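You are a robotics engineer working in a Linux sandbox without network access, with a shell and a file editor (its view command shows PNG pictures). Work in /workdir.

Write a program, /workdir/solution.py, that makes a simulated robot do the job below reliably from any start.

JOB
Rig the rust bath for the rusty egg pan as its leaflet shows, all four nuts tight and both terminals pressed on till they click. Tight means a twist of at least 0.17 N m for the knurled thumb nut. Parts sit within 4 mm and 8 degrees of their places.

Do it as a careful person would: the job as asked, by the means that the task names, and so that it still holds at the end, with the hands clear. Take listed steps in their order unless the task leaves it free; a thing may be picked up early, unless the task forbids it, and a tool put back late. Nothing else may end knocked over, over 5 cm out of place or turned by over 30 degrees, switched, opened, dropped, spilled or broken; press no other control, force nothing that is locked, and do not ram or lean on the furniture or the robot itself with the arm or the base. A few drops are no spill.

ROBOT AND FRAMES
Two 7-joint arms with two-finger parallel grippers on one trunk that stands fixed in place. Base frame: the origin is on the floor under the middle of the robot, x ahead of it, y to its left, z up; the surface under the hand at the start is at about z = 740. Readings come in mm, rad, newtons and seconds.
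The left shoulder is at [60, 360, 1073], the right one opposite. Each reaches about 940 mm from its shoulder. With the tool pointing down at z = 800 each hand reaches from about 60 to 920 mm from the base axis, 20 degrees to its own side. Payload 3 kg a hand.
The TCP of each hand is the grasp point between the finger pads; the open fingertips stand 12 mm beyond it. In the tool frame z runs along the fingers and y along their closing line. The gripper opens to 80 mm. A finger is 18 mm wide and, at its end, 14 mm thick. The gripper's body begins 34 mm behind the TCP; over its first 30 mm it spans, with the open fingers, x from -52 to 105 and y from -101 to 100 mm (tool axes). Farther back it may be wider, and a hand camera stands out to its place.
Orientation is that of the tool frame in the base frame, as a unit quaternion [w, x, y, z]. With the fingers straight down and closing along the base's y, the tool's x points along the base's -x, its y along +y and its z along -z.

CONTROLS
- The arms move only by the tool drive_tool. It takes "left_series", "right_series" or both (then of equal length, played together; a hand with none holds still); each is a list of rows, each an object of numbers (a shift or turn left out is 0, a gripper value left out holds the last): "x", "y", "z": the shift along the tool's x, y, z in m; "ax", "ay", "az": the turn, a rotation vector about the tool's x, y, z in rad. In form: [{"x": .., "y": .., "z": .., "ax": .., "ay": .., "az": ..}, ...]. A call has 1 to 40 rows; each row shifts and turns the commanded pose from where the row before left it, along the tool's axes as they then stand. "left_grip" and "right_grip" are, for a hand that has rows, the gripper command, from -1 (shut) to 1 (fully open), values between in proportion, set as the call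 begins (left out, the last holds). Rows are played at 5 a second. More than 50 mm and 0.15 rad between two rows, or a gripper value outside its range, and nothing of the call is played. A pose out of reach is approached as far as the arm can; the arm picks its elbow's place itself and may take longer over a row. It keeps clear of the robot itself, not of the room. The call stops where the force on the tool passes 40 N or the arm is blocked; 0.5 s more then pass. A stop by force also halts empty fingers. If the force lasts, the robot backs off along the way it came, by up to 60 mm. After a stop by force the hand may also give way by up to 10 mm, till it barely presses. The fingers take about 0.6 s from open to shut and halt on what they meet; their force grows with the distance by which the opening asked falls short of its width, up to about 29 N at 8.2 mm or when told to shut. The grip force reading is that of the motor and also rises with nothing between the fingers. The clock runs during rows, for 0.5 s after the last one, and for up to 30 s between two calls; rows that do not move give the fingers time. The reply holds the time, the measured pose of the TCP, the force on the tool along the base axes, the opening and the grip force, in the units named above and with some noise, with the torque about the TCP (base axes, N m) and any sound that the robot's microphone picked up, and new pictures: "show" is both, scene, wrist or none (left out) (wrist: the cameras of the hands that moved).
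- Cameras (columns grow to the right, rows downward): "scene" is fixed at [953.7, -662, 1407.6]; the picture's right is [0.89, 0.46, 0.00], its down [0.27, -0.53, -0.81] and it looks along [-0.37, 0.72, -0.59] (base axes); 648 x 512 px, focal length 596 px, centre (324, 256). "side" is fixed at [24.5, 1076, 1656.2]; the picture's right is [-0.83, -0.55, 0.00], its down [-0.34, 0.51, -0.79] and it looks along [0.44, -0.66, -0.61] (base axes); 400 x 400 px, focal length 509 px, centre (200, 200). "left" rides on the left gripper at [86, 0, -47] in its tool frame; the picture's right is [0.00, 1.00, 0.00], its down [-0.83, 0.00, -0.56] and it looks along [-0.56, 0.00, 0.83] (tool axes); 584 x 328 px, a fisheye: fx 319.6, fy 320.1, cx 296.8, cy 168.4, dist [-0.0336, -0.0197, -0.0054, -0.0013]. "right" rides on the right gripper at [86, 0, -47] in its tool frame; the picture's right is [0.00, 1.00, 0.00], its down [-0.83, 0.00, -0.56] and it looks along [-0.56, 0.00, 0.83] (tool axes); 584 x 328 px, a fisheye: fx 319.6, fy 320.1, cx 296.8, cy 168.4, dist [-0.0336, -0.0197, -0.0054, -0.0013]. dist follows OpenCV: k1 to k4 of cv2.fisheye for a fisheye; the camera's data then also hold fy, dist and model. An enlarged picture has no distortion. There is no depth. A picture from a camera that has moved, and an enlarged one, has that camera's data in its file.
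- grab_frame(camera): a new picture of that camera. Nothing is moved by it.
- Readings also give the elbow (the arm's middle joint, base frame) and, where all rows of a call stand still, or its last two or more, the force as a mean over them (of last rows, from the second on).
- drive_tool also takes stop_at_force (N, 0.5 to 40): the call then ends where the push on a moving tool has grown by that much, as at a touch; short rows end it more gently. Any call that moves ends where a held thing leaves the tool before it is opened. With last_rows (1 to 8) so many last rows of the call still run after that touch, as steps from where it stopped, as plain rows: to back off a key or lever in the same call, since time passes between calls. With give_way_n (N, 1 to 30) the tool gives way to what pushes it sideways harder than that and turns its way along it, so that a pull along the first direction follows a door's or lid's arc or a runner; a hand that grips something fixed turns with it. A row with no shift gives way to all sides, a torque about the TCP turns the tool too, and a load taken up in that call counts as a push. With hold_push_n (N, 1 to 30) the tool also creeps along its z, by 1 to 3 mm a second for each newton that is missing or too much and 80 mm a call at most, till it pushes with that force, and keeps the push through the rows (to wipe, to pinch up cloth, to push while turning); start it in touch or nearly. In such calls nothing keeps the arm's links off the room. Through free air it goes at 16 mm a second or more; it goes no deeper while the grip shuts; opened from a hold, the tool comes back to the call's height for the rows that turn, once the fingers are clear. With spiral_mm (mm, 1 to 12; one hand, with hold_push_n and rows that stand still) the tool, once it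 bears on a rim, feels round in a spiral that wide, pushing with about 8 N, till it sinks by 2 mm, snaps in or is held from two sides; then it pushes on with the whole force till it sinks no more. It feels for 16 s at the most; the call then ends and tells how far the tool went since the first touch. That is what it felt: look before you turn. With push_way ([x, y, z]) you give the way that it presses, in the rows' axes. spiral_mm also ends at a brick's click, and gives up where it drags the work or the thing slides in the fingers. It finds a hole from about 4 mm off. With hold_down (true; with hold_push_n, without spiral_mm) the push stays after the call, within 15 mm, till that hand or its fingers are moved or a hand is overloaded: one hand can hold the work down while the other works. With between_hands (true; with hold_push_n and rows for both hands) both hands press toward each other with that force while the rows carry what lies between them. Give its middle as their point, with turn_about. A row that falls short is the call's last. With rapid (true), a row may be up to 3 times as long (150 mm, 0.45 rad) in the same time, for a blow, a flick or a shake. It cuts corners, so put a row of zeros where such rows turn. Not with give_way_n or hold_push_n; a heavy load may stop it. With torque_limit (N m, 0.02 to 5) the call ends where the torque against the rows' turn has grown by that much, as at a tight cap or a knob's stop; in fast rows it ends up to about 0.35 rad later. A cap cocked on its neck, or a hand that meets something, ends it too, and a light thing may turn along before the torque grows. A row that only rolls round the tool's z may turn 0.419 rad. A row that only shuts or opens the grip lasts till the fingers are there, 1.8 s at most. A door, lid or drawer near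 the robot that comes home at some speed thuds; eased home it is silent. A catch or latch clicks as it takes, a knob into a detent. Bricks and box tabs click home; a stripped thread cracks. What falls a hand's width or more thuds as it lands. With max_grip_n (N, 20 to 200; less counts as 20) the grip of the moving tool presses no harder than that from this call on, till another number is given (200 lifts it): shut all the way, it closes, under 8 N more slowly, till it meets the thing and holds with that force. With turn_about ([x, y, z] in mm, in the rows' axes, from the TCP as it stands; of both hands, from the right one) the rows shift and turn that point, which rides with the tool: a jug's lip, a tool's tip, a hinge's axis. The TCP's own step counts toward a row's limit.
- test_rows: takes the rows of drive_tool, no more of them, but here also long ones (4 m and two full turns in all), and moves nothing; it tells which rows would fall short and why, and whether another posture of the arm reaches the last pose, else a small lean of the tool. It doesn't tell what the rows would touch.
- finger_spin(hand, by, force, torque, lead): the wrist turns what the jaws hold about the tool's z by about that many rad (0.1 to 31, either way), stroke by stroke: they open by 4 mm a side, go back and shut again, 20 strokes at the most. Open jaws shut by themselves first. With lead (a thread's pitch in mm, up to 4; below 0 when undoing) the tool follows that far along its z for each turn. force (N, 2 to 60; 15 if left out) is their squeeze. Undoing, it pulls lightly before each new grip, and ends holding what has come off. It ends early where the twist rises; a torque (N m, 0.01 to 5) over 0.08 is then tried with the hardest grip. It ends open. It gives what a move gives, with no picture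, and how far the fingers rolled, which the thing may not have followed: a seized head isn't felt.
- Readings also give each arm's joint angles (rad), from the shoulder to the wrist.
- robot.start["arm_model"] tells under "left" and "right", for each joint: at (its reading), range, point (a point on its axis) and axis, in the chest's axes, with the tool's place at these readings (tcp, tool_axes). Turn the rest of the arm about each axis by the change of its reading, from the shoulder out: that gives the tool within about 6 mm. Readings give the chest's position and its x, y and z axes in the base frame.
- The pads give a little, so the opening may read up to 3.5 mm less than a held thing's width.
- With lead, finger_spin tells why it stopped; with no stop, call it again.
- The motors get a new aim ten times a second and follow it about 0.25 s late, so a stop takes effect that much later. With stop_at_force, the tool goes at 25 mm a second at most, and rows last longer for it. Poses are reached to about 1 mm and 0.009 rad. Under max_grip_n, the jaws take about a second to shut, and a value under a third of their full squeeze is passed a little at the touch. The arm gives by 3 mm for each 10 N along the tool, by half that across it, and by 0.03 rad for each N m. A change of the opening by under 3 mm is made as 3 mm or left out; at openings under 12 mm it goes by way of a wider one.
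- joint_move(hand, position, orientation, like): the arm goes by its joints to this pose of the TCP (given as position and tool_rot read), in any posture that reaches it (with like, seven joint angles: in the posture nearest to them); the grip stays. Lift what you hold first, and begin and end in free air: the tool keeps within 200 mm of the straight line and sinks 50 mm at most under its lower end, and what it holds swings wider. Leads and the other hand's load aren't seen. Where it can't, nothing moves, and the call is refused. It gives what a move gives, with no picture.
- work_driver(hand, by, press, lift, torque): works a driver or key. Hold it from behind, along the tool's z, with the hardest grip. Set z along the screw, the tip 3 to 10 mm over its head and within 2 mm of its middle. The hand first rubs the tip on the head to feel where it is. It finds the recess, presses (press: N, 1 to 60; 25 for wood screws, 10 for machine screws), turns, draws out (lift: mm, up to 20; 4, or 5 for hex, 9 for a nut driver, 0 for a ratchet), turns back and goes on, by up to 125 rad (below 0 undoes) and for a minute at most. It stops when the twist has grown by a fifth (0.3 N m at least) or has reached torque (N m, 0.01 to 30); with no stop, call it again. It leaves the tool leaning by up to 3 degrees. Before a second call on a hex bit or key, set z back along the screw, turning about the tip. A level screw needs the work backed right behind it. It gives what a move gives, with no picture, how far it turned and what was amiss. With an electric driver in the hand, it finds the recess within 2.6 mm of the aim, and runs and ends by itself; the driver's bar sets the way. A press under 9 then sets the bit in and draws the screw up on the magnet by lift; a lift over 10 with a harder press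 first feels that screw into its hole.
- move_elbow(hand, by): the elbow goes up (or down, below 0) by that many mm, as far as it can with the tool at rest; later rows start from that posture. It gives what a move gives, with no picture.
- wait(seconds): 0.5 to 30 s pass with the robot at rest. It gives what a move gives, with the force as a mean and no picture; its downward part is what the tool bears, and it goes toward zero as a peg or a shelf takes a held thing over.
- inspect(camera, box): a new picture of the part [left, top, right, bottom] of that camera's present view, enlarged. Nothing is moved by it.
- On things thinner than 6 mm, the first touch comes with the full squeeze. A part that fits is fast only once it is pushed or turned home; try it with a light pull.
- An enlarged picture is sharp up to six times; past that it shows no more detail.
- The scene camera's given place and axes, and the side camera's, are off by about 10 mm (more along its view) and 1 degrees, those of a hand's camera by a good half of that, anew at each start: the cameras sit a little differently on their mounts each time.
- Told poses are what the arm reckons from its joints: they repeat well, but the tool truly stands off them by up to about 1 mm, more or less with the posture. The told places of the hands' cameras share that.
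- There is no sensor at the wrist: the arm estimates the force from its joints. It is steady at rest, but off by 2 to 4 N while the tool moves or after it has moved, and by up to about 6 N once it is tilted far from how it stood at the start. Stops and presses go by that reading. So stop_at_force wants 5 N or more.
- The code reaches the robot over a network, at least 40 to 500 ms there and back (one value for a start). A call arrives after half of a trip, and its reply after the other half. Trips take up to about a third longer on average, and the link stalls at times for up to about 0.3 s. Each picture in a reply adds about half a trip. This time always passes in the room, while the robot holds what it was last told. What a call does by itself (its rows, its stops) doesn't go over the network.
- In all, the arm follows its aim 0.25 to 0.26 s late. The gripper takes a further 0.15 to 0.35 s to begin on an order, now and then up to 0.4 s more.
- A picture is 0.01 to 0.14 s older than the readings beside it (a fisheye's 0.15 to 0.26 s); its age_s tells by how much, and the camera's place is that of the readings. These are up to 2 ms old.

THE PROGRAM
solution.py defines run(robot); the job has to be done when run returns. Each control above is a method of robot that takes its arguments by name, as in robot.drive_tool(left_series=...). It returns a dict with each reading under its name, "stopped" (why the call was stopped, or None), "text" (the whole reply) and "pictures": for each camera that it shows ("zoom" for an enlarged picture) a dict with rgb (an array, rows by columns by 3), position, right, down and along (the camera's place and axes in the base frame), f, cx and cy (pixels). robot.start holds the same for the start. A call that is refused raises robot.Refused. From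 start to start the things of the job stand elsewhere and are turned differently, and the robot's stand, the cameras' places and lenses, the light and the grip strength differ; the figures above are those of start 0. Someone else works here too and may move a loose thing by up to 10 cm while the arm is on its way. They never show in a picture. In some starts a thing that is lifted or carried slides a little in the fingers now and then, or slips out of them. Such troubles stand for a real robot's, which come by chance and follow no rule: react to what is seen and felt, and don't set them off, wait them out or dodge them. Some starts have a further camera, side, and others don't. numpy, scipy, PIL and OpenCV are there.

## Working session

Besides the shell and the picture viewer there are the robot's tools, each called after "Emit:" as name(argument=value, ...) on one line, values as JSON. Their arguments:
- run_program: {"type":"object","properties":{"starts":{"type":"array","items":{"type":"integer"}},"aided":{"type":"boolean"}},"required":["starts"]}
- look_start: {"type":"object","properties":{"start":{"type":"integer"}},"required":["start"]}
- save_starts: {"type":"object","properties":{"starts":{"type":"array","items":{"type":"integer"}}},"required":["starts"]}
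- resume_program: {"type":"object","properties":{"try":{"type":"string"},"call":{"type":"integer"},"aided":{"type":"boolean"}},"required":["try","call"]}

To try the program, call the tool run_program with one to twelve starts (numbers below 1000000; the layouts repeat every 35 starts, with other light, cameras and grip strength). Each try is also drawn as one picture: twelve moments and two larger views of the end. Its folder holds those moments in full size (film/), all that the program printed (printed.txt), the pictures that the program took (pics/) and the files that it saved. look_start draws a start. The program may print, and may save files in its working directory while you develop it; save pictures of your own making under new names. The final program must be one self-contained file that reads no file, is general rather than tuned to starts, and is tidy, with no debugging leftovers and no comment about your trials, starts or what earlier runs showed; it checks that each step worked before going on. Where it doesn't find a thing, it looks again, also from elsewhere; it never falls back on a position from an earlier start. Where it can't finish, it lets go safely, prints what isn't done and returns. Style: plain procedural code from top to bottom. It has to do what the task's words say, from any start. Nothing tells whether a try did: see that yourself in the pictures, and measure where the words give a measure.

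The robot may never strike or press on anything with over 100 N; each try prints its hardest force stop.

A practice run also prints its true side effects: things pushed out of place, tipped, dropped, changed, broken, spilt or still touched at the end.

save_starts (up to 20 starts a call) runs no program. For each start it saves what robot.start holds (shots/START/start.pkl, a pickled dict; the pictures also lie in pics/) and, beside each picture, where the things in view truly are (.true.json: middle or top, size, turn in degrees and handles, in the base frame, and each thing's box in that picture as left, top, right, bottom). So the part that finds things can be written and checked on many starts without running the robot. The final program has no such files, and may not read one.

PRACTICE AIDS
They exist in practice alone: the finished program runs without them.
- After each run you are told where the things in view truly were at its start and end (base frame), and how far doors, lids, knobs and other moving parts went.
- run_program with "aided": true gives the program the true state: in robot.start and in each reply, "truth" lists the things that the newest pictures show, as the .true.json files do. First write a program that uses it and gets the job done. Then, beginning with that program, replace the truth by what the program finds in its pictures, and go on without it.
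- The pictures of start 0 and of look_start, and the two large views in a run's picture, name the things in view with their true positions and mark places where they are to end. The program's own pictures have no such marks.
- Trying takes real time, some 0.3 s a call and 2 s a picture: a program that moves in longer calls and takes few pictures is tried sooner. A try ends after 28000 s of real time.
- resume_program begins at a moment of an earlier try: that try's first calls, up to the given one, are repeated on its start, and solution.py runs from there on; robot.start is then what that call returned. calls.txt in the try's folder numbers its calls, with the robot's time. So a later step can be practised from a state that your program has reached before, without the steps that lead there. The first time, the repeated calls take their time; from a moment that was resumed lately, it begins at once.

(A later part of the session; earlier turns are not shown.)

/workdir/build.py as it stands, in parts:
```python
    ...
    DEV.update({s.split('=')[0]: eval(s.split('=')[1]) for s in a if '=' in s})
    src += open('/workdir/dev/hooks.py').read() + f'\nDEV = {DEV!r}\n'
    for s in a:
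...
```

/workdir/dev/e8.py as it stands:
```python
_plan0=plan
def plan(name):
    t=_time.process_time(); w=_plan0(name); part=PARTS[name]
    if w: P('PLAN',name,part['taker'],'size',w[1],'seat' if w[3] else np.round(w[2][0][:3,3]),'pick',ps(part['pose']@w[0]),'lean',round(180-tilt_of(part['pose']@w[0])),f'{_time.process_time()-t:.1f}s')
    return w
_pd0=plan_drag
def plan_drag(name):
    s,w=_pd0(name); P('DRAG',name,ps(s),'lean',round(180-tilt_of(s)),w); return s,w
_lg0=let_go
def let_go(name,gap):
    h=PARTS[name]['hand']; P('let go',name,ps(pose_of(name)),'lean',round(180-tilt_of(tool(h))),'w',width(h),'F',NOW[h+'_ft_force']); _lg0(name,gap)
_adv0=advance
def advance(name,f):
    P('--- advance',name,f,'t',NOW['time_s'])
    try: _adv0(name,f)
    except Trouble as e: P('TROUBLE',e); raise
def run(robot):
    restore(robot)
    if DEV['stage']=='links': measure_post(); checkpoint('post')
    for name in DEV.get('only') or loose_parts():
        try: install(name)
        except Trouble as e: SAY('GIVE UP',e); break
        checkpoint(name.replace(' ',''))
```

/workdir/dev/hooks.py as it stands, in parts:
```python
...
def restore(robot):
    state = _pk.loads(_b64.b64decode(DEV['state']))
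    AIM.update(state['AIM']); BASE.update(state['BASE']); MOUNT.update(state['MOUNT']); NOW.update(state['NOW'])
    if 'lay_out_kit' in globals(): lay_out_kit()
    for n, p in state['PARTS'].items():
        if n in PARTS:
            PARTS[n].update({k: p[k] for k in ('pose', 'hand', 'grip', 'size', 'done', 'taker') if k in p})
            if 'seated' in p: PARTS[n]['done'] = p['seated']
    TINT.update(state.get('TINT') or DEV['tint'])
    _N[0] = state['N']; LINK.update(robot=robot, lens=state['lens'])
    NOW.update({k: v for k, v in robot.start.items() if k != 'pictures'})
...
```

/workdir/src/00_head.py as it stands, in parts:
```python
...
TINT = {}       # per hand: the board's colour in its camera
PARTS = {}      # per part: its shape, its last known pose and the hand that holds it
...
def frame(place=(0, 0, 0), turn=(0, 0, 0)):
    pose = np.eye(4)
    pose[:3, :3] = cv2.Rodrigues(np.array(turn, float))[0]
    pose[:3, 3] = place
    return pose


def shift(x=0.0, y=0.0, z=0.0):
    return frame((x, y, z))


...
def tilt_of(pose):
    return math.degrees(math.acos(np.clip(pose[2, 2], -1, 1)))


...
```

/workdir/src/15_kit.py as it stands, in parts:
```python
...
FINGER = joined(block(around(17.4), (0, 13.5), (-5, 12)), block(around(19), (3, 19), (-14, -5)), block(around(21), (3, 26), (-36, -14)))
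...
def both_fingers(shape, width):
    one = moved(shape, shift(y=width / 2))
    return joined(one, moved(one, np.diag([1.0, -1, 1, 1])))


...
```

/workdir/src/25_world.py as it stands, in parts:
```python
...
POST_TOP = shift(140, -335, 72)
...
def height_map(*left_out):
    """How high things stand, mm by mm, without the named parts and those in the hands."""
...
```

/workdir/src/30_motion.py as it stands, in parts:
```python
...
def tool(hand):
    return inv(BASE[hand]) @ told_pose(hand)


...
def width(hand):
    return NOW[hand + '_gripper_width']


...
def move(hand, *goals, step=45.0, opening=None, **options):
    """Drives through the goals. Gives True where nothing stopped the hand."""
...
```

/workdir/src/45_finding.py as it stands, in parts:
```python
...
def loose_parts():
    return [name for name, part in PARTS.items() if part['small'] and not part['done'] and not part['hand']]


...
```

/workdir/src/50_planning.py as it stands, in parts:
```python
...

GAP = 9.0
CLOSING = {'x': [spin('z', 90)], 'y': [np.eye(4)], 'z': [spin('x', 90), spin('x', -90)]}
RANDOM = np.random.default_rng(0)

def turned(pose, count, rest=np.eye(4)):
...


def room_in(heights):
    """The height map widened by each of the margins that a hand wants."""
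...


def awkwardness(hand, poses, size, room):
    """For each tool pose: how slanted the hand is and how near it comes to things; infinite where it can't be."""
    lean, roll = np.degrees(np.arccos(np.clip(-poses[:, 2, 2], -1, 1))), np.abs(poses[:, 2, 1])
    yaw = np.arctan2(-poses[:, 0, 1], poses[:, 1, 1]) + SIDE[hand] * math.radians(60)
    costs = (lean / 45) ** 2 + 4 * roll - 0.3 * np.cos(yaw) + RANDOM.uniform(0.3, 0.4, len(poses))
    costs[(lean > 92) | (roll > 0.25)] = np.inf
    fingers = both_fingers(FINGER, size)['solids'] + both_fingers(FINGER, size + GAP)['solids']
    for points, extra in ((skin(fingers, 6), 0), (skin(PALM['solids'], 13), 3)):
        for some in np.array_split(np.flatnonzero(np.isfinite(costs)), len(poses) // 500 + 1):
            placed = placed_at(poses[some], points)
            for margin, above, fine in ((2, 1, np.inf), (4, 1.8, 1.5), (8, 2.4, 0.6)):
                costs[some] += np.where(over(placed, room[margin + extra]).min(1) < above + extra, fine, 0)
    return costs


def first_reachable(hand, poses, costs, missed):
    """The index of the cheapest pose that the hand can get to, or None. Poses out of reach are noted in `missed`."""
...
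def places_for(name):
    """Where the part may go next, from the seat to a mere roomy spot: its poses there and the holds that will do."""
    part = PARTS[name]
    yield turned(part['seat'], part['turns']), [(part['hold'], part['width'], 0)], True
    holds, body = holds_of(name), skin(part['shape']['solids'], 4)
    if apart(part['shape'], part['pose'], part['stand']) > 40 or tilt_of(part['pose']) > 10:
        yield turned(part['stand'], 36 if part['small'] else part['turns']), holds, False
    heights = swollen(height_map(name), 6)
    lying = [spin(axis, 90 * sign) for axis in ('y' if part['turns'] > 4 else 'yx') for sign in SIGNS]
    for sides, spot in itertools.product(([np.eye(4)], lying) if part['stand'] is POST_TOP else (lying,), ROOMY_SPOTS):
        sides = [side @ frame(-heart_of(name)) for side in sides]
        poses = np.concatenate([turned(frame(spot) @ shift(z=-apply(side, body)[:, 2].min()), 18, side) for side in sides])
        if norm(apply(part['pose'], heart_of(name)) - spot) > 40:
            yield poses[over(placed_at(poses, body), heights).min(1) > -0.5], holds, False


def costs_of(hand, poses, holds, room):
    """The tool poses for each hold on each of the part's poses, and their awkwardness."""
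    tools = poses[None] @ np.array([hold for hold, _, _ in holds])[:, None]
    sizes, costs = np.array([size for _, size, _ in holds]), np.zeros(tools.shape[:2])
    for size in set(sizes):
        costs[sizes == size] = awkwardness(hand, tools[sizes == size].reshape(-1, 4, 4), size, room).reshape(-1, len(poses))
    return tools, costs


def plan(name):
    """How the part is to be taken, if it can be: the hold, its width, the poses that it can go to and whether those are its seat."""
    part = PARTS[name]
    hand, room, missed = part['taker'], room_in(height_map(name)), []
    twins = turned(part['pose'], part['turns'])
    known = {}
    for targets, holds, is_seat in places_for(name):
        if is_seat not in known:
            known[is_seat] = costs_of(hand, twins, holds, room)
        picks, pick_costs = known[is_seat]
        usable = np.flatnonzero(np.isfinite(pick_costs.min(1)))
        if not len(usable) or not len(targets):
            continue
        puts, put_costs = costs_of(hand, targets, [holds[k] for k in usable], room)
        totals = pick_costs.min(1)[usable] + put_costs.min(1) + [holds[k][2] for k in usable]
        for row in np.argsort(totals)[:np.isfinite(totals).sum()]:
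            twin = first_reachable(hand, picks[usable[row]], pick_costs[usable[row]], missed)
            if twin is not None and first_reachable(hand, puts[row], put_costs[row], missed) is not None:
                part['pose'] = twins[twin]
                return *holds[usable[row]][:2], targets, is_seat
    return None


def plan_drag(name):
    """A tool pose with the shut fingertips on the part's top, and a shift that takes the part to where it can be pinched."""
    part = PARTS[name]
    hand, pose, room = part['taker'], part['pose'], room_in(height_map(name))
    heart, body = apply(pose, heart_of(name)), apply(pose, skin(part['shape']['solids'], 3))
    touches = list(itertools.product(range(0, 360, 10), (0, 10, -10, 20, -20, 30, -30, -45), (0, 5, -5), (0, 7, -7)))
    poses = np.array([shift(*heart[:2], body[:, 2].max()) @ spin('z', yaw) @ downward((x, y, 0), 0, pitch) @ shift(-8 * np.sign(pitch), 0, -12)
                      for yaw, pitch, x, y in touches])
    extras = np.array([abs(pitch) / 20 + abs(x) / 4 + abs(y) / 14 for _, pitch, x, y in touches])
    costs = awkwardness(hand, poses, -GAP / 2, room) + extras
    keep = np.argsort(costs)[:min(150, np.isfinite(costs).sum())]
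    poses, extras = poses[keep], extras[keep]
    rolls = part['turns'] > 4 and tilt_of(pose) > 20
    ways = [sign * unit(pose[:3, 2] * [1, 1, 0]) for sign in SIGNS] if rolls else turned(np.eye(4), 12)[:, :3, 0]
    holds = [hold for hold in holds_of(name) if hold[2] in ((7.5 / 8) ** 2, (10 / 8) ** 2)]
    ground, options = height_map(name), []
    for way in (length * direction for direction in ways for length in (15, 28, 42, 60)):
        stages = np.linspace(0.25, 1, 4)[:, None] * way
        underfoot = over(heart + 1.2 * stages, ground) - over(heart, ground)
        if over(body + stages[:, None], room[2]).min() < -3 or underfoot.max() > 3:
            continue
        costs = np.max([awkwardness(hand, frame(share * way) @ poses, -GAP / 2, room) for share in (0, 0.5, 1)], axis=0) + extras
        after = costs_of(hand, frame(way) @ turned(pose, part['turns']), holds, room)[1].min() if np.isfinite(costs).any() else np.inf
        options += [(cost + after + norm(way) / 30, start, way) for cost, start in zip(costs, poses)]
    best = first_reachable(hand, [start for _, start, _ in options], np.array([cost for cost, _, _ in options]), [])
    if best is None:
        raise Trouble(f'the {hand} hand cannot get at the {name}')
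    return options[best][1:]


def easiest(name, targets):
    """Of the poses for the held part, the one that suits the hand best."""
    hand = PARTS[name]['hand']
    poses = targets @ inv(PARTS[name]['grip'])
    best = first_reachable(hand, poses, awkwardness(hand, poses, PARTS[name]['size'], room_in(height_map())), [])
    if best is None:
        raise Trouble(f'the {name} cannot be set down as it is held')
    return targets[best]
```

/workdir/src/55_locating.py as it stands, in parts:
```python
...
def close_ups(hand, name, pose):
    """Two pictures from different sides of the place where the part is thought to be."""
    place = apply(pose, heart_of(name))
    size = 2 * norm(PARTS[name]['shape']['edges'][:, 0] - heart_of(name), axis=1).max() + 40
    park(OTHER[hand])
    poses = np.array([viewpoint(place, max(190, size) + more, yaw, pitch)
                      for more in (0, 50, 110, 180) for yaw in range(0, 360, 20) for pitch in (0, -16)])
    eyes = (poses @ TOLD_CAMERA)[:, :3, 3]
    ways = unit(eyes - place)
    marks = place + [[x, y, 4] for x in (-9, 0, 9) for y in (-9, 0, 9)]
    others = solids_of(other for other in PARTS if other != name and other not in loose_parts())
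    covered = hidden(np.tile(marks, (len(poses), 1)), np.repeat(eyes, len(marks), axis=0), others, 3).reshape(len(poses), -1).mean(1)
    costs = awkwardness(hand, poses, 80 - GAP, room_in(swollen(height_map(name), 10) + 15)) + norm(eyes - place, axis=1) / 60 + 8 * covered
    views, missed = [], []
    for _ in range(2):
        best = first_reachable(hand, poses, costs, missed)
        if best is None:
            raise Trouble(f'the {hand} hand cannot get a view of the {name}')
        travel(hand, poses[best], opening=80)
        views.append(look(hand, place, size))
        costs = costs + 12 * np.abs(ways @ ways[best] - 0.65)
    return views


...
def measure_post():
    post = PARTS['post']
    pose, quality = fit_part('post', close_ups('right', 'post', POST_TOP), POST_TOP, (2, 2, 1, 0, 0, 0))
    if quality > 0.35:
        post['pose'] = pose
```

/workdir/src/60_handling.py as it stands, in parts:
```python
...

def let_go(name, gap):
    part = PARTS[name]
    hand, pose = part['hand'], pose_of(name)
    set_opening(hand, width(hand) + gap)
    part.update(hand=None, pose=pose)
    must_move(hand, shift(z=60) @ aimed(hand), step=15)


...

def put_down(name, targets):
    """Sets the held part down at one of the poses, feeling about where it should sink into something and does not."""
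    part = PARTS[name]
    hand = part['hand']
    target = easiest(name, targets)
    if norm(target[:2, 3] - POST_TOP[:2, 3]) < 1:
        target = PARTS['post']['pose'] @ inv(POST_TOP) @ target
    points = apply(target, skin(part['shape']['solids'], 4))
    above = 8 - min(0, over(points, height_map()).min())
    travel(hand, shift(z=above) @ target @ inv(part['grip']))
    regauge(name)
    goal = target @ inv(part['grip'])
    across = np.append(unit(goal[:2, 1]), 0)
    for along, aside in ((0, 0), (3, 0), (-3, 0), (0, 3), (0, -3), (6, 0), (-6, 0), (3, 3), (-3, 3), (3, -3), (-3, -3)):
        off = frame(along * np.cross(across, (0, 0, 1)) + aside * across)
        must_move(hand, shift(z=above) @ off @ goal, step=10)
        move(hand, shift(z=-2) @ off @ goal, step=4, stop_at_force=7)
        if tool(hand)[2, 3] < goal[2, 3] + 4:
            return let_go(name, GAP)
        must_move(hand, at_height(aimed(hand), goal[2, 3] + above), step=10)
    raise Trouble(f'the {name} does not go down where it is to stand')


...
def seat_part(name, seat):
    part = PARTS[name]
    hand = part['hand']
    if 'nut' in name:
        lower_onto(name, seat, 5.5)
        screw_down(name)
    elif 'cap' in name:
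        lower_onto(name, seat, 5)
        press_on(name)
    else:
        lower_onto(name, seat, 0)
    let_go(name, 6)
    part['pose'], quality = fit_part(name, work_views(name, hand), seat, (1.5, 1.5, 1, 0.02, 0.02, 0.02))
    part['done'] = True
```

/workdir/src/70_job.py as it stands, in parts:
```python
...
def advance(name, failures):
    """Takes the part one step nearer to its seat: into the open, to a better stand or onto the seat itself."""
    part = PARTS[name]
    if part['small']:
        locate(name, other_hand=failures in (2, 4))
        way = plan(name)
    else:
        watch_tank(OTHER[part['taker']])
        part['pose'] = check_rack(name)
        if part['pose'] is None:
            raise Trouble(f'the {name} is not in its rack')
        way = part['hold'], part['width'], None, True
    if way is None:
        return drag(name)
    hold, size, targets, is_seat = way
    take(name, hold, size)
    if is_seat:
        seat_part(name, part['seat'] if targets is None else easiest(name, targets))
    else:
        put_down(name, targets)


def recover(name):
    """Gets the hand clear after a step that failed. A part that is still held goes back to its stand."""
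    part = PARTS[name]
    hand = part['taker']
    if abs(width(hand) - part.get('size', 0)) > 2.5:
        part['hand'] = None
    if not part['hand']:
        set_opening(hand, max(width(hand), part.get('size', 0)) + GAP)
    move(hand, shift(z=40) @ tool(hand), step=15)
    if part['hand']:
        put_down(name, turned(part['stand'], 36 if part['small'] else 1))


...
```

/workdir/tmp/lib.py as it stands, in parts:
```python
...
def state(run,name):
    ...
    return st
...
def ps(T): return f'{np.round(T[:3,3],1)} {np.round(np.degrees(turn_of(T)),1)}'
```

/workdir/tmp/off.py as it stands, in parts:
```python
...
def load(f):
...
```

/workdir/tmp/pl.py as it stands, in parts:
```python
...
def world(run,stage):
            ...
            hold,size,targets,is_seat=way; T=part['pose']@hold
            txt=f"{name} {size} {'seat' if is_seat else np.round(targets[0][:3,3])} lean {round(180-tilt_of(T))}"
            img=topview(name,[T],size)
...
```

Emit:
resume_program(try="016_start4", call=367)

```text
start 4: the program ran to its end; ended at 763 s after 36 calls; force stops 0; side effects: rb gauge is still touched; picture: runs/018_start4/film.png
truly, at the start (base frame, mm): plastic screen middle [608.0, 55.0, 814.0], turned -90.0 degrees; plastic screen middle [663.0, 55.0, 814.0], turned -90.0 degrees; steel anode middle [495.0, -130.0, 825.0], turned -90.0 degrees; steel anode middle [495.0, -185.0, 825.0], turned -90.0 degrees; steel anode middle [495.0, -240.0, 825.0], turned -90.0 degrees; steel anode middle [495.0, -295.0, 825.0], turned -90.0 degrees; rusty egg pan middle [600.0, -170.0, 840.0], turned -90.0 degrees; wooden bridge middle [587.0, 330.0, 772.0], turned -90.0 degrees; short copper link middle [380.0, 330.0, 767.0], turned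 -90.0 degrees; short copper link middle [428.0, 330.0, 767.0], turned -90.0 degrees; long copper link middle [476.0, 330.0, 767.0], turned -90.0 degrees; copper terminal link middle [524.0, 330.0, 775.0], turned -90.0 degrees; stem thermometer middle [653.0, -305.0, 764.0], turned -43.0 degrees; knurled thumb nut middle [536.0, -103.0, 760.0], turned -104.0 degrees; knurled thumb nut middle [429.0, -199.0, 760.0], turned -156.0 degrees; knurled thumb nut middle [405.0, -360.0, 760.0], turned 73.0 degrees
truly, at the end (base frame, mm): plastic screen middle [427.0, 55.0, 828.0], turned -90.0 degrees; plastic screen middle [493.0, 55.0, 828.0], turned -90.0 degrees; steel anode middle [518.0, 145.0, 839.0], turned -90.0 degrees; steel anode middle [403.0, 145.0, 839.0], turned -90.0 degrees; steel anode middle [518.0, -35.0, 839.0], turned -90.0 degrees; steel anode middle [402.0, -35.0, 839.0], turned -90.0 degrees; rusty egg pan middle [460.0, 55.0, 854.0], turned -90.0 degrees; wooden bridge middle [461.0, 54.0, 878.0], turned -90.0 degrees; short copper link middle [461.0, 144.0, 899.0], turned 0.0 degrees; short copper link middle [460.0, -36.0, 899.0], turned 0.0 degrees; long copper link middle [519.0, 54.0, 902.0], turned -90.0 degrees; copper terminal link middle [403.0, 54.0, 910.0], turned -90.0 degrees; stem thermometer middle [405.0, -142.0, 849.0], turned 10.0 degrees; knurled thumb nut middle [536.0, -103.0, 760.0], turned -104.0 degrees; knurled thumb nut middle [429.0, -199.0, 760.0], turned -156.0 degrees; knurled thumb nut middle [405.0, -360.0, 760.0], turned 73.0 degrees
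Trying again: the thermometer cannot be set down as it is held.
[403] GIVE UP the thermometer cannot be set down as it is held
```

```bash
cd /workdir && cat runs/018_start4/log.txt | cut -c1-260; ls runs/018_start4
```

```text
[367] --- advance thermometer 0 t 688.5
[374] search: thermometer cover=0.51 q=0.75 heart=[ 169.7 -384.    10.9] axis=[-0.67 -0.74 -0.  ] from=[ 170. -384.   11.]
[376] PLAN thermometer right size 3.6 [ -63. -157.   12.] pick [ 211.3 -338.5   21.4] [-68.9 156.2   6. ] lean 10 4.8s
[378] take: thermometer q=0.67 [ 220.4 -329.4   10.9] [ 37.1 -84.4  37.1] d=[ 0.3 -0.2  0. ] [ 0.  -0.  -0.2]
[384] regauge: thermometer q=0.50 [ -63.  -156.7   19.2] [ 76.4 -64.2  76.6] d=[-0.5 -0.1 -0. ] [ 0.  -0.1  0. ]
[386] let go thermometer [ -62.9 -156.6    9.7] [ 76.4 -64.1  76.6] lean 10 w 2.6 F [-2.6, 0.0, 2.1]
[388] --- advance thermometer 0 t 729.2
[395] search: thermometer cover=0.58 q=0.62 heart=[ -48.8 -230.6   10.6] axis=[ 0.18 -0.98 -0.  ] from=[ -50. -230.   10.]
[397] PLAN thermometer right size 24 [ 140. -335.    4.] pick [ -48.8 -230.2   21.4] [-127.1  106.3   22.4] lean 20 4.8s
[399] take: thermometer q=0.58 [ -61.6 -157.2   10.7] [ 76.7 -64.2  76.7] d=[0.3 0.1 0. ] [ 0.   0.  -0.1]
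[402] TROUBLE the thermometer cannot be set down as it is held
[403] GIVE UP the thermometer cannot be set down as it is held
[403] end; cpu 16.2 t 763.1
calls.txt
film
film.png
log.pkl
log.txt
ov_0374_001_0.jpg
ov_0374_001_1.jpg
ov_0395_002_0.jpg
ov_0395_002_1.jpg
pics
printed.txt
search_0374.pkl
search_0395.pkl
solution.py
```

View /workdir/runs/018_start4/film.png

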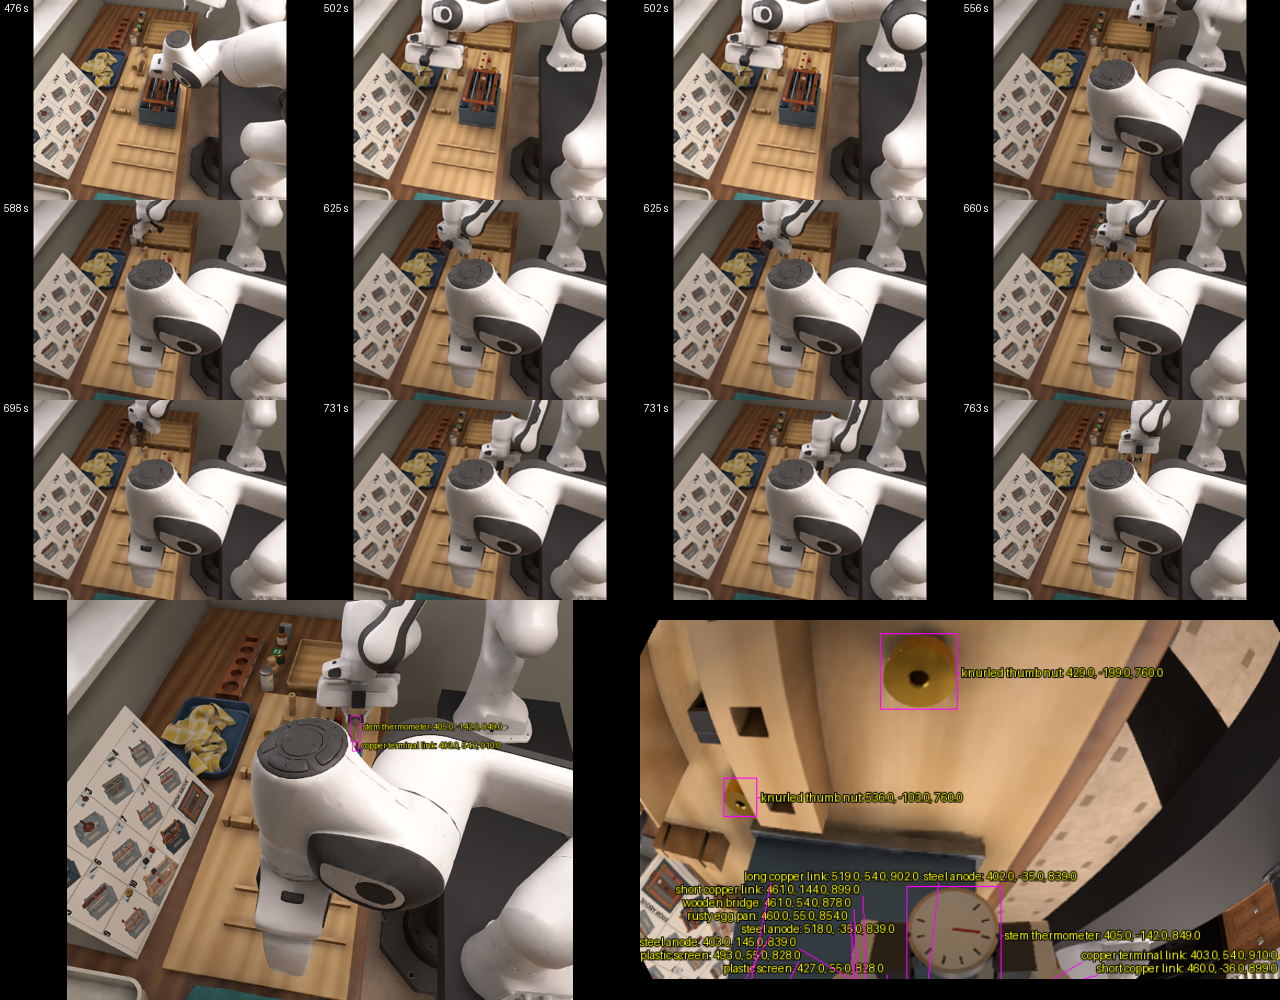

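```bash
cd /workdir && python3 - <<'E'
import pickle
L=pickle.load(open('runs/018_start4/log.pkl','rb'))
for n,c,a,r in L[-12:]: print(n,c,a,(r.get('text') or '')[:300].replace('\n',' | ') if c=='test_rows' else r.get('right_position'))
E
cat > tmp/w10.py <<'E'
exec(open('/workdir/tmp/pl.py').read().split("if __name__")[0])
world('016_start4','located')
name='thermometer'
PARTS[name]['pose']=frame([-61.6,-157.2,10.7],np.radians([76.7,-64.2,76.7]))
hold,size,targets,_=plan(name); print(ps(hold),size)
room=room_in(height_map(name))
for d in (0,0.5,-0.5,1,-1):
    poses=targets@hold@shift(d,0,0)
    print(d,np.round(awkwardness('right',poses,size,room),1))
T=(targets@hold)[0]; print(180-tilt_of(T),ps(T))
E
python3 tmp/w10.py
```

```text
392 inspect {'camera': 'right', 'box': [151, 26, 433, 308]} None
393 test_rows {} every row is in reach
394 drive_tool {'right_grip': 1.0} [414.7, -185.4, 873.0]
395 inspect {'camera': 'right', 'box': [150, 25, 434, 309]} None
396 test_rows {} every row is in reach
397 test_rows {} every row is in reach
398 drive_tool {'right_grip': -0.17500000000000004} [410.6, -176.5, 808.7]
399 inspect {'camera': 'right', 'box': [133, 0, 461, 328]} None
400 drive_tool {'stop_at_force': 10} [410.6, -176.5, 773.8]
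401 drive_tool {'right_grip': -1.0} [410.7, -176.6, 773.8]
402 drive_tool {} [411.1, -176.4, 818.8]
403 drive_tool {} [411.0, -176.3, 859.3]
[10.8  0.  74.2] [  -0. -110.   -0.] 24
0 [inf inf inf 4.6 inf inf inf inf inf inf inf inf inf inf inf 4.8 inf inf inf inf inf inf inf inf 5.1 inf inf inf inf inf inf inf inf inf inf inf]
0.5 [inf inf inf 4.6 inf inf inf inf inf inf inf inf inf inf inf 4.9 inf inf inf inf inf inf inf inf 5.2 inf inf inf inf inf inf inf inf inf inf inf]
-0.5 [inf inf inf inf inf inf inf inf inf inf inf inf inf inf inf inf inf inf inf inf inf inf inf inf inf inf inf inf inf inf inf inf inf inf inf inf]
1 [inf inf inf inf inf inf inf inf inf inf inf inf inf inf inf inf inf inf inf inf inf inf inf inf inf inf inf inf inf inf inf inf inf inf inf inf]
-1 [inf inf inf inf inf inf inf inf inf inf inf inf inf inf inf inf inf inf inf inf inf inf inf inf inf inf inf inf inf inf inf inf inf inf inf inf]
70.00000000000001 [ 150.8 -335.    78.2] [  -0. -110.   -0.]
```

```bash
cd /workdir && python3 - <<'E'
p='src/50_planning.py'; s=open(p).read()
s=s[:s.index("\n\ndef easiest")]
s=s.replace("""            if twin is not None and first_reachable(hand, puts[row], put_costs[row], missed) is not None:
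                part['pose'] = twins[twin]
                return *holds[usable[row]][:2], targets, is_seat
""","""            target = None if twin is None else first_reachable(hand, puts[row], put_costs[row], missed)
            if target is not None:
                part['pose'] = twins[twin]
                return *holds[usable[row]][:2], targets[target], is_seat
""")
s=s.replace("the poses that it can go to and whether those are its seat","the pose that it goes to and whether that is its seat")
s=s.replace("if part['stand'] is POST_TOP else (lying,)","if name != 'thermometer' else (lying,)")
open(p,'w').write(s)
p='src/55_locating.py'; s=open(p).read()
s=s.replace("""    post = PARTS['post']
""","").replace("""        post['pose'] = pose
""","""        PARTS['post']['pose'] = pose
        for name in loose_parts():
            PARTS[name]['stand'] = pose @ inv(POST_TOP) @ PARTS[name]['stand']
""")
open(p,'w').write(s)
p='src/60_handling.py'; s=open(p).read()
s=s.replace("""def put_down(name, targets):
    \"\"\"Sets the held part down at one of the poses,""","""def put_down(name, target):
    \"\"\"Sets the held part down at the pose,""")
s=s.replace("""    target = easiest(name, targets)
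    if norm(target[:2, 3] - POST_TOP[:2, 3]) < 1:
        target = PARTS['post']['pose'] @ inv(POST_TOP) @ target
""","")
open(p,'w').write(s)
p='src/70_job.py'; s=open(p).read()
s=s.replace("part['width'], None, True","part['width'], part['seat'], True").replace("hold, size, targets, is_seat","hold, size, target, is_seat")
s=s.replace("seat_part(name, part['seat'] if targets is None else easiest(name, targets))","seat_part(name, target)").replace("put_down(name, targets)","put_down(name, target)")
s=s.replace("put_down(name, turned(part['stand'], 36 if part['small'] else 1))","put_down(name, part['pose'])").replace("goes back to its stand","goes back to where it was taken from")
open(p,'w').write(s)
p='dev/hooks.py'; s=open(p).read()
s=s.replace("""    TINT.update(state.get""","""    for n in loose_parts(): PARTS[n]['stand'] = PARTS['post']['pose'] @ inv(POST_TOP) @ PARTS[n]['stand']
    TINT.update(state.get""")
open(p,'w').write(s)
p='dev/e8.py'; s=open(p).read()
s=s.replace("np.round(w[2][0][:3,3])","np.round(w[2][:3,3])").replace("'lean',round(180-tilt_of(part['pose']@w[0])),","'lean',round(180-tilt_of(part['pose']@w[0])),round(180-tilt_of(w[2]@w[0])),")
open(p,'w').write(s)
p='tmp/pl.py'; s=open(p).read()
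s=s.replace("targets[0][:3,3]","targets[:3,3]")
open(p,'w').write(s)
E
./build.py dev e8.py resume 016_start4 located "only=['thermometer','nut 1','nut 4']" ovq=0.3
```

```text
try 016_start4 call 367
```

Emit:
resume_program(try="016_start4", call=367)

```text
start 4: the program ran to its end; ended at 1314 s after 277 calls; force stops 0; side effects: none; picture: runs/019_start4/film.png
truly, at the start (base frame, mm): plastic screen middle [608.0, 55.0, 814.0], turned -90.0 degrees; plastic screen middle [663.0, 55.0, 814.0], turned -90.0 degrees; steel anode middle [495.0, -130.0, 825.0], turned -90.0 degrees; steel anode middle [495.0, -185.0, 825.0], turned -90.0 degrees; steel anode middle [495.0, -240.0, 825.0], turned -90.0 degrees; steel anode middle [495.0, -295.0, 825.0], turned -90.0 degrees; rusty egg pan middle [600.0, -170.0, 840.0], turned -90.0 degrees; wooden bridge middle [587.0, 330.0, 772.0], turned -90.0 degrees; short copper link middle [380.0, 330.0, 767.0], turned -90.0 degrees; short copper link middle [428.0, 330.0, 767.0], turned -90.0 degrees; long copper link middle [476.0, 330.0, 767.0], turned -90.0 degrees; copper terminal link middle [524.0, 330.0, 775.0], turned -90.0 degrees; stem thermometer middle [653.0, -305.0, 764.0], turned -43.0 degrees; knurled thumb nut middle [536.0, -103.0, 760.0], turned -104.0 degrees; knurled thumb nut middle [429.0, -199.0, 760.0], turned -156.0 degrees; knurled thumb nut middle [405.0, -360.0, 760.0], turned 73.0 degrees
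truly, at the end (base frame, mm): plastic screen middle [427.0, 55.0, 828.0], turned -90.0 degrees; plastic screen middle [493.0, 55.0, 828.0], turned -90.0 degrees; steel anode middle [518.0, 145.0, 839.0], turned -90.0 degrees; steel anode middle [403.0, 145.0, 839.0], turned -90.0 degrees; steel anode middle [518.0, -35.0, 839.0], turned -90.0 degrees; steel anode middle [402.0, -35.0, 839.0], turned -90.0 degrees; rusty egg pan middle [460.0, 55.0, 854.0], turned -90.0 degrees; wooden bridge middle [461.0, 54.0, 878.0], turned -90.0 degrees; short copper link middle [461.0, 144.0, 899.0], turned 0.0 degrees; short copper link middle [460.0, -36.0, 899.0], turned 0.0 degrees; long copper link middle [519.0, 54.0, 902.0], turned -90.0 degrees; copper terminal link middle [403.0, 54.0, 910.0], turned -90.0 degrees; stem thermometer middle [391.0, -148.0, 764.0], turned 30.0 degrees; knurled thumb nut middle [536.0, -103.0, 760.0], turned -104.0 degrees; knurled thumb nut middle [429.0, -199.0, 760.0], turned -156.0 degrees; knurled thumb nut middle [405.0, -360.0, 760.0], turned 73.0 degrees
Trying again: the thermometer does not go down where it is to stand.
[644] GIVE UP the thermometer could not be fitted
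```

```bash
cd /workdir && cat runs/019_start4/log.txt | cut -c1-200 | head -60
```

```text
[367] --- advance thermometer 0 t 688.5
[374] search: thermometer cover=0.53 q=0.55 heart=[ 169.8 -384.1   11.2] axis=[-0.68 -0.74 -0.  ] from=[ 170. -384.   11.]
[376] PLAN thermometer right size 3.6 [ -63. -157.   12.] pick [ 211.6 -338.7   21.7] [-68.6 156.4   6. ] lean 10 10 4.4s
[378] take: thermometer q=0.65 [ 220.3 -329.4   11.2] [ 37.  -84.4  37. ] d=[ 0.1 -0.1  0. ] [ 0. -0. -0.]
[383] regauge: thermometer q=0.52 [ -63.8 -156.9   19.3] [ 76.8 -64.3  76.6] d=[-0.5 -0.1 -0. ] [ 0.  -0.1  0. ]
[385] let go thermometer [ -62.5 -156.7   10.6] [ 76.7 -64.3  76.7] lean 10 w 2.6 F [-0.1, 0.1, 1.0]
[387] --- advance thermometer 0 t 728.0
[394] search: thermometer cover=0.52 q=0.80 heart=[ -48.5 -230.8   11.3] axis=[ 0.17 -0.99 -0.  ] from=[ -49. -230.   11.]
[396] PLAN thermometer right size 24 [ 140. -334.    4.] pick [ -49.  -228.5   16.4] [-126.8  106.6   22.4] lean 20 70 4.6s
[398] take: thermometer q=0.91 [ -61.3 -156.7   11.4] [ 76.7 -64.2  76.6] d=[0.3 0.8 0.1] [0.  0.  0.2]
[403] regauge: thermometer q=0.84 [ 140.4 -334.4   79.3] [ 0.1 -0.4 30.1] d=[-0.3 -0.1 -0.3] [-0.  -0.1 -0. ]
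[405]   > drive_tool stopped in row 21 (right hand): touch
[405] let go thermometer [ 140.2 -334.1    4.8] [ 0.2  0.  30. ] lean 70 w 22.4 F [0.4, -2.7, -0.3]
[407] --- advance thermometer 0 t 771.8
[414] refined: thermometer q=0.74 [ 139.  -334.7    3.6] [-0.   0.3 30. ] d=[-1.3  0.1 -1.2] [-0.2  0.3  0. ]
[414] refined: thermometer q=0.74 [ 139.3 -334.5    3.5] [ 0.  0. 30.] d=[ 0. -0. -0.] [-0.  0.  0.]
[416] PLAN thermometer right size 24 [ -87. -165.   12.] pick [ 135.2 -339.5   81.8] [-51.8 111.   29.9] lean 60 30 6.5s
[418] take: thermometer q=0.67 [ 139.3 -334.9    3.7] [-0.  0. 50.] d=[-0.  -0.4  0.1] [-0.  0.  0.]
[423] regauge: thermometer q=0.77 [ -87.1 -165.8   18.9] [ 46.6  80.7 -46.8] d=[-0.4  0.1 -0.1] [-0.  -0.1  0. ]
[425]   > drive_tool stopped in row 4 (right hand): touch
[425] let go thermometer [ -86.9 -166.3   13.2] [ 46.6  80.7 -46.8] lean 30 w 22.6 F [-2.1, 1.9, 1.1]
[427] --- advance thermometer 0 t 815.8
[434] search: thermometer cover=0.60 q=0.61 heart=[ -47.9 -230.9   10.8] axis=[ 0.49 -0.87  0.  ] from=[ -50. -231.   13.]
[436] PLAN thermometer right size 24 [ 140. -334.    4.] pick [ -46.1 -234.2   17.3] [ -77.  -131.9  -20.6] lean 30 60 4.8s
[438] take: thermometer q=0.72 [ -85.6 -165.8   10.8] [ 46.7  80.9 -46.7] d=[-0.3  0.7 -0. ] [-0.  -0.   0.6]
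[443] regauge: thermometer q=0.65 [ 139.3 -333.5   79.2] [ 0.3  0.4 70. ] d=[-0.2 -0.1 -0.3] [ 0.   0.1 -0. ]
[445]   > drive_tool stopped in row 18 (right hand): touch
[448]   > drive_tool stopped in row 4 (right hand): touch
[451]   > drive_tool stopped in row 11 (right hand): touch
[454]   > drive_tool stopped in row 4 (right hand): touch
[457]   > drive_tool stopped in row 4 (right hand): touch
[460]   > drive_tool stopped in row 4 (right hand): touch
[463]   > drive_tool stopped in row 9 (right hand): touch
[466]   > drive_tool stopped in row 15 (right hand): touch
[469]   > drive_tool stopped in row 16 (right hand): touch
[472]   > drive_tool stopped in row 19 (right hand): touch
[475]   > drive_tool stopped in row 16 (right hand): touch
[476] TROUBLE the thermometer does not go down where it is to stand
[479] regauge: thermometer q=0.18 [ -87.1 -166.8   20.3] [ 46.3  81.  -46.9] d=[-0. -0. -0.] [ 0.  0. -0.]
[481]   > drive_tool stopped in row 4 (right hand): touch
[481] let go thermometer [ -84.2 -166.8   12. ] [ 46.5  81.1 -46.8] lean 30 w 22.4 F [-2.6, 0.5, -0.6]
[483] --- advance thermometer 1 t 940.9
[490] search: thermometer cover=0.58 q=0.82 heart=[ -46.1 -233.6   11.3] axis=[ 0.5  -0.87  0.  ] from=[ -47. -231.   12.]
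[492] PLAN thermometer right size 24 [ 140. -334.    4.] pick [ -47.7 -230.8   16. ] [-151.1   87.2   13.2] lean 10 80 4.4s
[494] take: thermometer q=0.78 [ -83.2 -169.    11.3] [ 90.9 -52.2  90.9] d=[ 0.4  0.3 -0. ] [0.  0.  0.2]
[499] regauge: thermometer q=0.97 [ 140.  -334.1   79. ] [  0.3  -0.1 159.9] d=[ 0.1 -0.1  0.3] [-0.  -0.2 -0. ]
[501]   > drive_tool stopped in row 21 (right hand): touch
[501] let go thermometer [ 141.  -334.     5.1] [  0.3  -0.1 159.9] lean 80 w 22.4 F [-2.3, -3.9, -0.6]
[503] --- advance thermometer 1 t 986.5
[510] refined: thermometer q=0.83 [ 139.9 -334.2    3.4] [  0.1  -0.3 159.9] d=[ 1.   0.5 -1.7] [-0.1  0.1 -0. ]
[510] refined: thermometer q=0.83 [ 140.  -334.4    3.3] [  0.   -0.  159.9] d=[ 0.   0.  -0.1] [-0.  0. -0.]
[512] PLAN thermometer right size 24 [ -87. -165.   12.] pick [ 136.5 -332.5   78.5] [120.6 -32.4 101.2] lean 80 10 5.8s
[514] take: thermometer q=0.47 [ 140.4 -334.3    3.3] [  0.    0.  149.9] d=[0.5 0.2 0. ] [0. 0. 0.]
[519] regauge: thermometer q=0.86 [ -87. -165.   20.] [ 91.2 -52.6  90.6] d=[ 0.5 -0.1  0.4] [-0.  -0.2 -0. ]
[521]   > drive_tool stopped in row 4 (right hand): touch
[521] let go thermometer [ -86.8 -165.5   11. ] [ 90.9 -52.2  90.7] lean 10 w 22.6 F [-1.5, -0.6, 1.2]
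[523] --- advance thermometer 1 t 1029.7
[530] search: thermometer cover=0.57 q=0.71 heart=[ -47.1 -230.4   11. ] axis=[ 0.5  -0.87  0.  ] from=[ -49. -230.   11.]
[532] PLAN thermometer right size 24 [ 140. -334.    4.] pick [ -45.2 -233.7   17.5] [ -76.5 -132.2  -20.5] lean 30 60 4.4s
[534] take: thermometer q=0.54 [ -84.3 -164.8   11. ] [ 47.2  80.7 -47.2] d=[-0.7  0.6 -0. ] [-0.  -0.  -0.6]
```

```bash
cd /workdir && cat runs/019_start4/log.txt | cut -c1-200 | tail -n +61 | grep -v -e search -e refined -e 'take:' -e regauge; python3 - <<'E'
import pickle
L=pickle.load(open('runs/019_start4/log.pkl','rb'))
for n,c,a,r in L:
    if 442<=n<=476 and c=='drive_tool': print(n,a,r.get('right_position'),r['right_ft_force'],r['right_wrist_torque'],r['right_gripper_width'],r['stopped'] and r['stopped'][:30])
E
python3 tmp/sv.py 019_start4 3 0.6 403-403 443-443 499-499 2>&1 | tail -2; cat tmp/sv.py
```

```text
[541]   > drive_tool stopped in row 21 (right hand): touch
[541] let go thermometer [ 139.4 -333.7    3.9] [ 0.1  0.2 69.6] lean 60 w 22.1 F [-2.6, 1.7, -0.5]
[543] --- advance thermometer 1 t 1078.9
[553] PLAN thermometer right size 24 [ -87. -165.   12.] pick [ 141.7 -332.1   78.5] [ 43.  -93.   36.1] lean 80 10 6.1s
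[562] let go thermometer [ -87.  -165.7   11.2] [ 91.  -52.4  90.6] lean 10 w 22.6 F [-1.6, -0.2, 4.3]
[564] --- advance thermometer 1 t 1122.7
[573] PLAN thermometer right size 24 [ 140. -334.    4.] pick [ -50.6 -233.4   17.6] [-151.1   87.2   13.2] lean 10 80 4.7s
[582] let go thermometer [ 140.3 -334.7    4.4] [ -0.    0.3 149.9] lean 80 w 22.4 F [-1.6, -5.0, 3.8]
[584] --- advance thermometer 1 t 1171.3
[593] PLAN thermometer right size 24 [ -87. -165.   12.] pick [ 136.1 -340.1   81.5] [-61.8 107.1  35.7] lean 60 30 6.1s
[602]   > drive_tool stopped in row 4 (right hand): touch
[602] let go thermometer [ -87.6 -165.8   12. ] [ 46.7  81.1 -46.7] lean 30 w 22.1 F [-1.7, -0.7, 1.7]
[604] --- advance thermometer 1 t 1217.4
[613] PLAN thermometer right size 24 [ 140. -334.    4.] pick [ -49.1 -231.9   17.8] [-151.8   86.2   13.3] lean 10 80 4.6s
[622]   > drive_tool stopped in row 21 (right hand): touch
[622] let go thermometer [ 140.4 -333.9    4.9] [ -0.3   0.1 150.2] lean 80 w 22.4 F [-0.2, -4.4, 0.2]
[624] --- advance thermometer 1 t 1269.2
[633] PLAN thermometer right size 24 [ -87. -165.   12.] pick [ 135.8 -333.    78.5] [127.  -22.2 106.6] lean 80 10 6.4s
[642]   > drive_tool stopped in row 4 (right hand): touch
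[642] let go thermometer [ -87.5 -166.1   11.1] [ 90.7 -52.1  90.8] lean 10 w 22.6 F [-3.1, -2.5, 1.5]
[644] GIVE UP the thermometer could not be fitted
[644] end; cpu 88.8 t 1313.4
442 {} [597.0, -285.8, 909.6] [-1.3, 0.4, -1.7] [0.08, -0.06, -0.14] 22.1 None
444 {} [597.4, -286.7, 909.8] [-1.5, 0.4, -1.6] [0.04, -0.03, -0.15] 22.1 None
445 {'stop_at_force': 7} [597.3, -286.4, 847.8] [-0.8, 0.8, -2.8] [0.08, -0.2, -0.19] 22.1 stopped in row 18 (right hand)
446 {} [596.2, -287.7, 909.8] [-1.7, 1.0, -2.9] [0.09, -0.23, -0.02] 22.1 None
447 {} [597.9, -283.7, 909.8] [-2.3, -0.1, -2.1] [0.17, -0.29, -0.21] 22.1 None
448 {'stop_at_force': 7} [598.4, -284.0, 903.0] [-2.0, 0.9, -0.5] [0.01, -0.14, -0.17] 22.1 stopped in row 4 (right hand):
449 {} [597.6, -283.9, 909.3] [-3.0, 0.8, -3.2] [0.29, -0.17, -0.37] 22.1 None
450 {} [595.8, -289.6, 910.3] [-2.4, 2.1, -1.9] [0.24, -0.1, -0.32] 22.1 None
451 {'stop_at_force': 7} [595.8, -289.1, 875.5] [-2.4, -0.3, 0.2] [-0.19, -0.27, -0.26] 22.4 stopped in row 11 (right hand)
452 {} [594.6, -289.5, 910.8] [-1.5, 0.6, -2.4] [0.2, 0.02, -0.21] 22.4 None
453 {} [594.0, -286.3, 910.5] [-3.7, 0.3, -1.7] [0.09, -0.13, -0.38] 22.4 None
454 {'stop_at_force': 7} [594.2, -286.1, 902.9] [-2.9, 0.5, -0.5] [-0.08, -0.21, -0.17] 22.4 stopped in row 4 (right hand):
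455 {} [594.0, -286.1, 910.1] [-2.7, 0.2, -4.3] [0.14, -0.39, -0.23] 22.4 None
456 {} [599.4, -286.9, 909.8] [-3.3, -0.1, -0.9] [0.05, -0.2, -0.29] 22.4 None
457 {'stop_at_force': 7} [599.5, -286.7, 902.8] [-1.5, 0.6, -0.6] [0.02, -0.04, -0.07] 22.4 stopped in row 4 (right hand):
458 {} [599.6, -286.8, 909.8] [-2.5, 0.5, -3.2] [0.2, -0.17, -0.19] 22.4 None
459 {} [598.5, -281.4, 909.7] [-2.5, -1.5, -0.8] [0.08, -0.04, -0.19] 22.4 None
460 {'stop_at_force': 7} [599.0, -281.3, 902.8] [-3.2, 0.2, -0.4] [0.14, -0.12, -0.33] 22.4 stopped in row 4 (right hand):
461 {} [599.0, -281.4, 909.9] [-1.7, 0.7, -3.1] [0.37, -0.02, -0.32] 22.4 None
462 {} [595.1, -292.3, 909.9] [-1.4, 2.5, -2.9] [0.18, -0.04, -0.38] 22.4 None
463 {'stop_at_force': 7} [595.1, -291.6, 881.2] [-0.2, 0.5, -0.5] [-0.22, 0.0, -0.2] 22.4 stopped in row 9 (right hand):
464 {} [594.5, -292.6, 909.8] [-3.0, -0.4, -2.7] [0.21, -0.27, -0.17] 22.4 None
465 {} [595.1, -283.5, 910.1] [-1.5, 0.3, -0.2] [-0.12, -0.2, -0.11] 22.4 None
466 {'stop_at_force': 7} [594.9, -281.2, 858.5] [-2.1, 2.8, -1.3] [-0.02, -0.23, -0.02] 22.4 stopped in row 15 (right hand)
467 {} [594.7, -283.2, 910.0] [-3.3, 1.5, -1.9] [0.16, -0.28, -0.36] 22.4 None
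468 {} [592.9, -288.6, 909.8] [-2.6, 1.7, -1.0] [-0.01, -0.18, -0.26] 22.4 None
469 {'stop_at_force': 7} [593.3, -289.0, 856.3] [-4.9, 1.2, -1.0] [0.21, -0.38, -0.38] 22.4 stopped in row 16 (right hand)
470 {} [592.6, -290.2, 909.6] [-1.3, -0.3, -4.7] [0.26, -0.16, -0.15] 22.4 None
471 {} [600.9, -285.2, 909.6] [-4.2, 0.1, -2.6] [0.17, -0.33, -0.38] 22.4 None
472 {'stop_at_force': 7} [601.6, -285.3, 844.0] [-3.3, 1.0, 0.4] [0.0, -0.14, -0.38] 22.4 stopped in row 19 (right hand)
473 {} [600.7, -285.7, 910.3] [-1.9, -0.2, -3.7] [0.31, -0.26, -0.31] 22.4 None
474 {} [597.7, -291.2, 910.2] [-0.6, 2.0, -2.5] [0.01, -0.02, -0.15] 22.4 None
475 {'stop_at_force': 7} [598.4, -289.9, 854.0] [-1.7, 2.8, 0.3] [-0.32, 0.05, -0.43] 22.4 stopped in row 16 (right hand)
476 {} [598.0, -290.6, 909.2] [-2.5, 1.4, -2.2] [0.08, -0.17, -0.34] 22.4 None
[403]
# sv.py run cols scale n1,n2,..|a-b  : pictures by my call number
exec(open('/workdir/tmp/lib.py').read())
S=shots(sys.argv[1]); a=sys.argv[4]
ns=[n for n in S if int(a.split('-')[0])<=n<=int(a.split('-')[1])] if '-' in a else [int(i) for i in a.split(',')]
out([show({'rgb':cv2.imread(S[n][0])[:,:,::-1]},n) for n in ns],int(sys.argv[2]),float(sys.argv[3])); print(ns)
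```

```bash
cd /workdir && python3 - <<'E'
p='src/50_planning.py'; s=open(p).read()
s=s.replace("puts, put_costs = costs_of(hand, targets, [holds[k] for k in usable], room)","puts, put_costs = costs_of(hand, targets, [holds[k] for k in usable], room, LET_GO_GAP - 1)")
s=s.replace("def costs_of(hand, poses, holds, room):","def costs_of(hand, poses, holds, room, gap=GAP):")
s=s.replace("reshape(-1, 4, 4), size, room)","reshape(-1, 4, 4), (size, size + gap), room)")
s=s.replace("def awkwardness(hand, poses, size, room):","def awkwardness(hand, poses, openings, room):")
s=s.replace("fingers = both_fingers(FINGER, size)['solids'] + both_fingers(FINGER, size + GAP)['solids']","fingers = [solid for size in openings for solid in both_fingers(FINGER, size)['solids']]")
s=s.replace("-GAP / 2, room","[2], room")
s=s.replace("GAP = 9.0\n","GAP = 9.0\nLET_GO_GAP = 6.0\n")
open(p,'w').write(s)
p='src/55_locating.py'; s=open(p).read()
s=s.replace("poses, 80 - GAP, room_in","poses, [80], room_in")
open(p,'w').write(s)
p='src/60_handling.py'; s=open(p).read()
s=s.replace("def let_go(name, gap):","def let_go(name):").replace("width(hand) + gap)","width(hand) + LET_GO_GAP)").replace("let_go(name, GAP)","let_go(name)").replace("let_go(name, 6)","let_go(name)")
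s=s.replace("""        if tool(hand)[2, 3] < goal[2, 3] + 4:
""","""        if goal[2, 3] + 4 < tool(hand)[2, 3] < goal[2, 3] + above - 20:
            move(hand, off @ goal, step=4, stop_at_force=16)
        if tool(hand)[2, 3] < goal[2, 3] + max(4, above / 4):
""")
open(p,'w').write(s)
p='dev/e8.py'; s=open(p).read()
s=s.replace("def let_go(name,gap)","def let_go(name)").replace("_lg0(name,gap)","_lg0(name)")
open(p,'w').write(s)
E
./build.py dev e8.py resume 016_start4 located "only=['thermometer','nut 1','nut 4','black cap','red cap']" ovq=0.3
```

```text
try 016_start4 call 367
```

Emit:
resume_program(try="016_start4", call=367)

```text
start 4: the program ran to its end; ended at 1343 s after 307 calls; force stops 1, the hardest at 40 N; side effects: none; picture: runs/020_start4/film.png
truly, at the start (base frame, mm): plastic screen middle [608.0, 55.0, 814.0], turned -90.0 degrees; plastic screen middle [663.0, 55.0, 814.0], turned -90.0 degrees; steel anode middle [495.0, -130.0, 825.0], turned -90.0 degrees; steel anode middle [495.0, -185.0, 825.0], turned -90.0 degrees; steel anode middle [495.0, -240.0, 825.0], turned -90.0 degrees; steel anode middle [495.0, -295.0, 825.0], turned -90.0 degrees; rusty egg pan middle [600.0, -170.0, 840.0], turned -90.0 degrees; wooden bridge middle [587.0, 330.0, 772.0], turned -90.0 degrees; short copper link middle [380.0, 330.0, 767.0], turned -90.0 degrees; short copper link middle [428.0, 330.0, 767.0], turned -90.0 degrees; long copper link middle [476.0, 330.0, 767.0], turned -90.0 degrees; copper terminal link middle [524.0, 330.0, 775.0], turned -90.0 degrees; stem thermometer middle [653.0, -305.0, 764.0], turned -43.0 degrees; knurled thumb nut middle [536.0, -103.0, 760.0], turned -104.0 degrees;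 knurled thumb nut middle [429.0, -199.0, 760.0], turned -156.0 degrees; knurled thumb nut middle [405.0, -360.0, 760.0], turned 73.0 degrees
truly, at the end (base frame, mm): plastic screen middle [430.0, 57.0, 828.0], turned -88.0 degrees; plastic screen middle [496.0, 59.0, 828.0], turned -88.0 degrees; steel anode middle [518.0, 148.0, 839.0], turned -93.0 degrees; steel anode middle [403.0, 146.0, 839.0], turned -89.0 degrees; steel anode middle [523.0, -31.0, 839.0], turned -89.0 degrees; steel anode middle [407.0, -35.0, 839.0], turned -88.0 degrees; rusty egg pan middle [463.0, 57.0, 854.0], turned -88.0 degrees; wooden bridge middle [463.0, 57.0, 878.0], turned -89.0 degrees; short copper link middle [461.0, 146.0, 899.0], turned 1.0 degrees; short copper link middle [466.0, -33.0, 899.0], turned 1.0 degrees; long copper link middle [521.0, 58.0, 902.0], turned -88.0 degrees; copper terminal link middle [406.0, 56.0, 910.0], turned -89.0 degrees; stem thermometer middle [465.0, -2.0, 856.0], turned -13.0 degrees; knurled thumb nut middle [607.0, -52.0, 760.0], turned -104.0 degrees; knurled thumb nut middle [432.0, -200.0, 760.0], turned -147.0 degrees; knurled thumb nut middle [518.0, 148.0, 912.0], turned 30.0 degrees
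Trying again: the nut 4 is no longer where it was.
Trying again: the nut 4 does not go down onto its seat.
Trying again: the nut 4 does not go down onto its seat.
Trying again: the left hand was stopped on its way.
Trying again: the left hand was stopped on its way.
Trying again: the left hand was stopped on its way.
[674] GIVE UP the nut 4 could not be fitted
```

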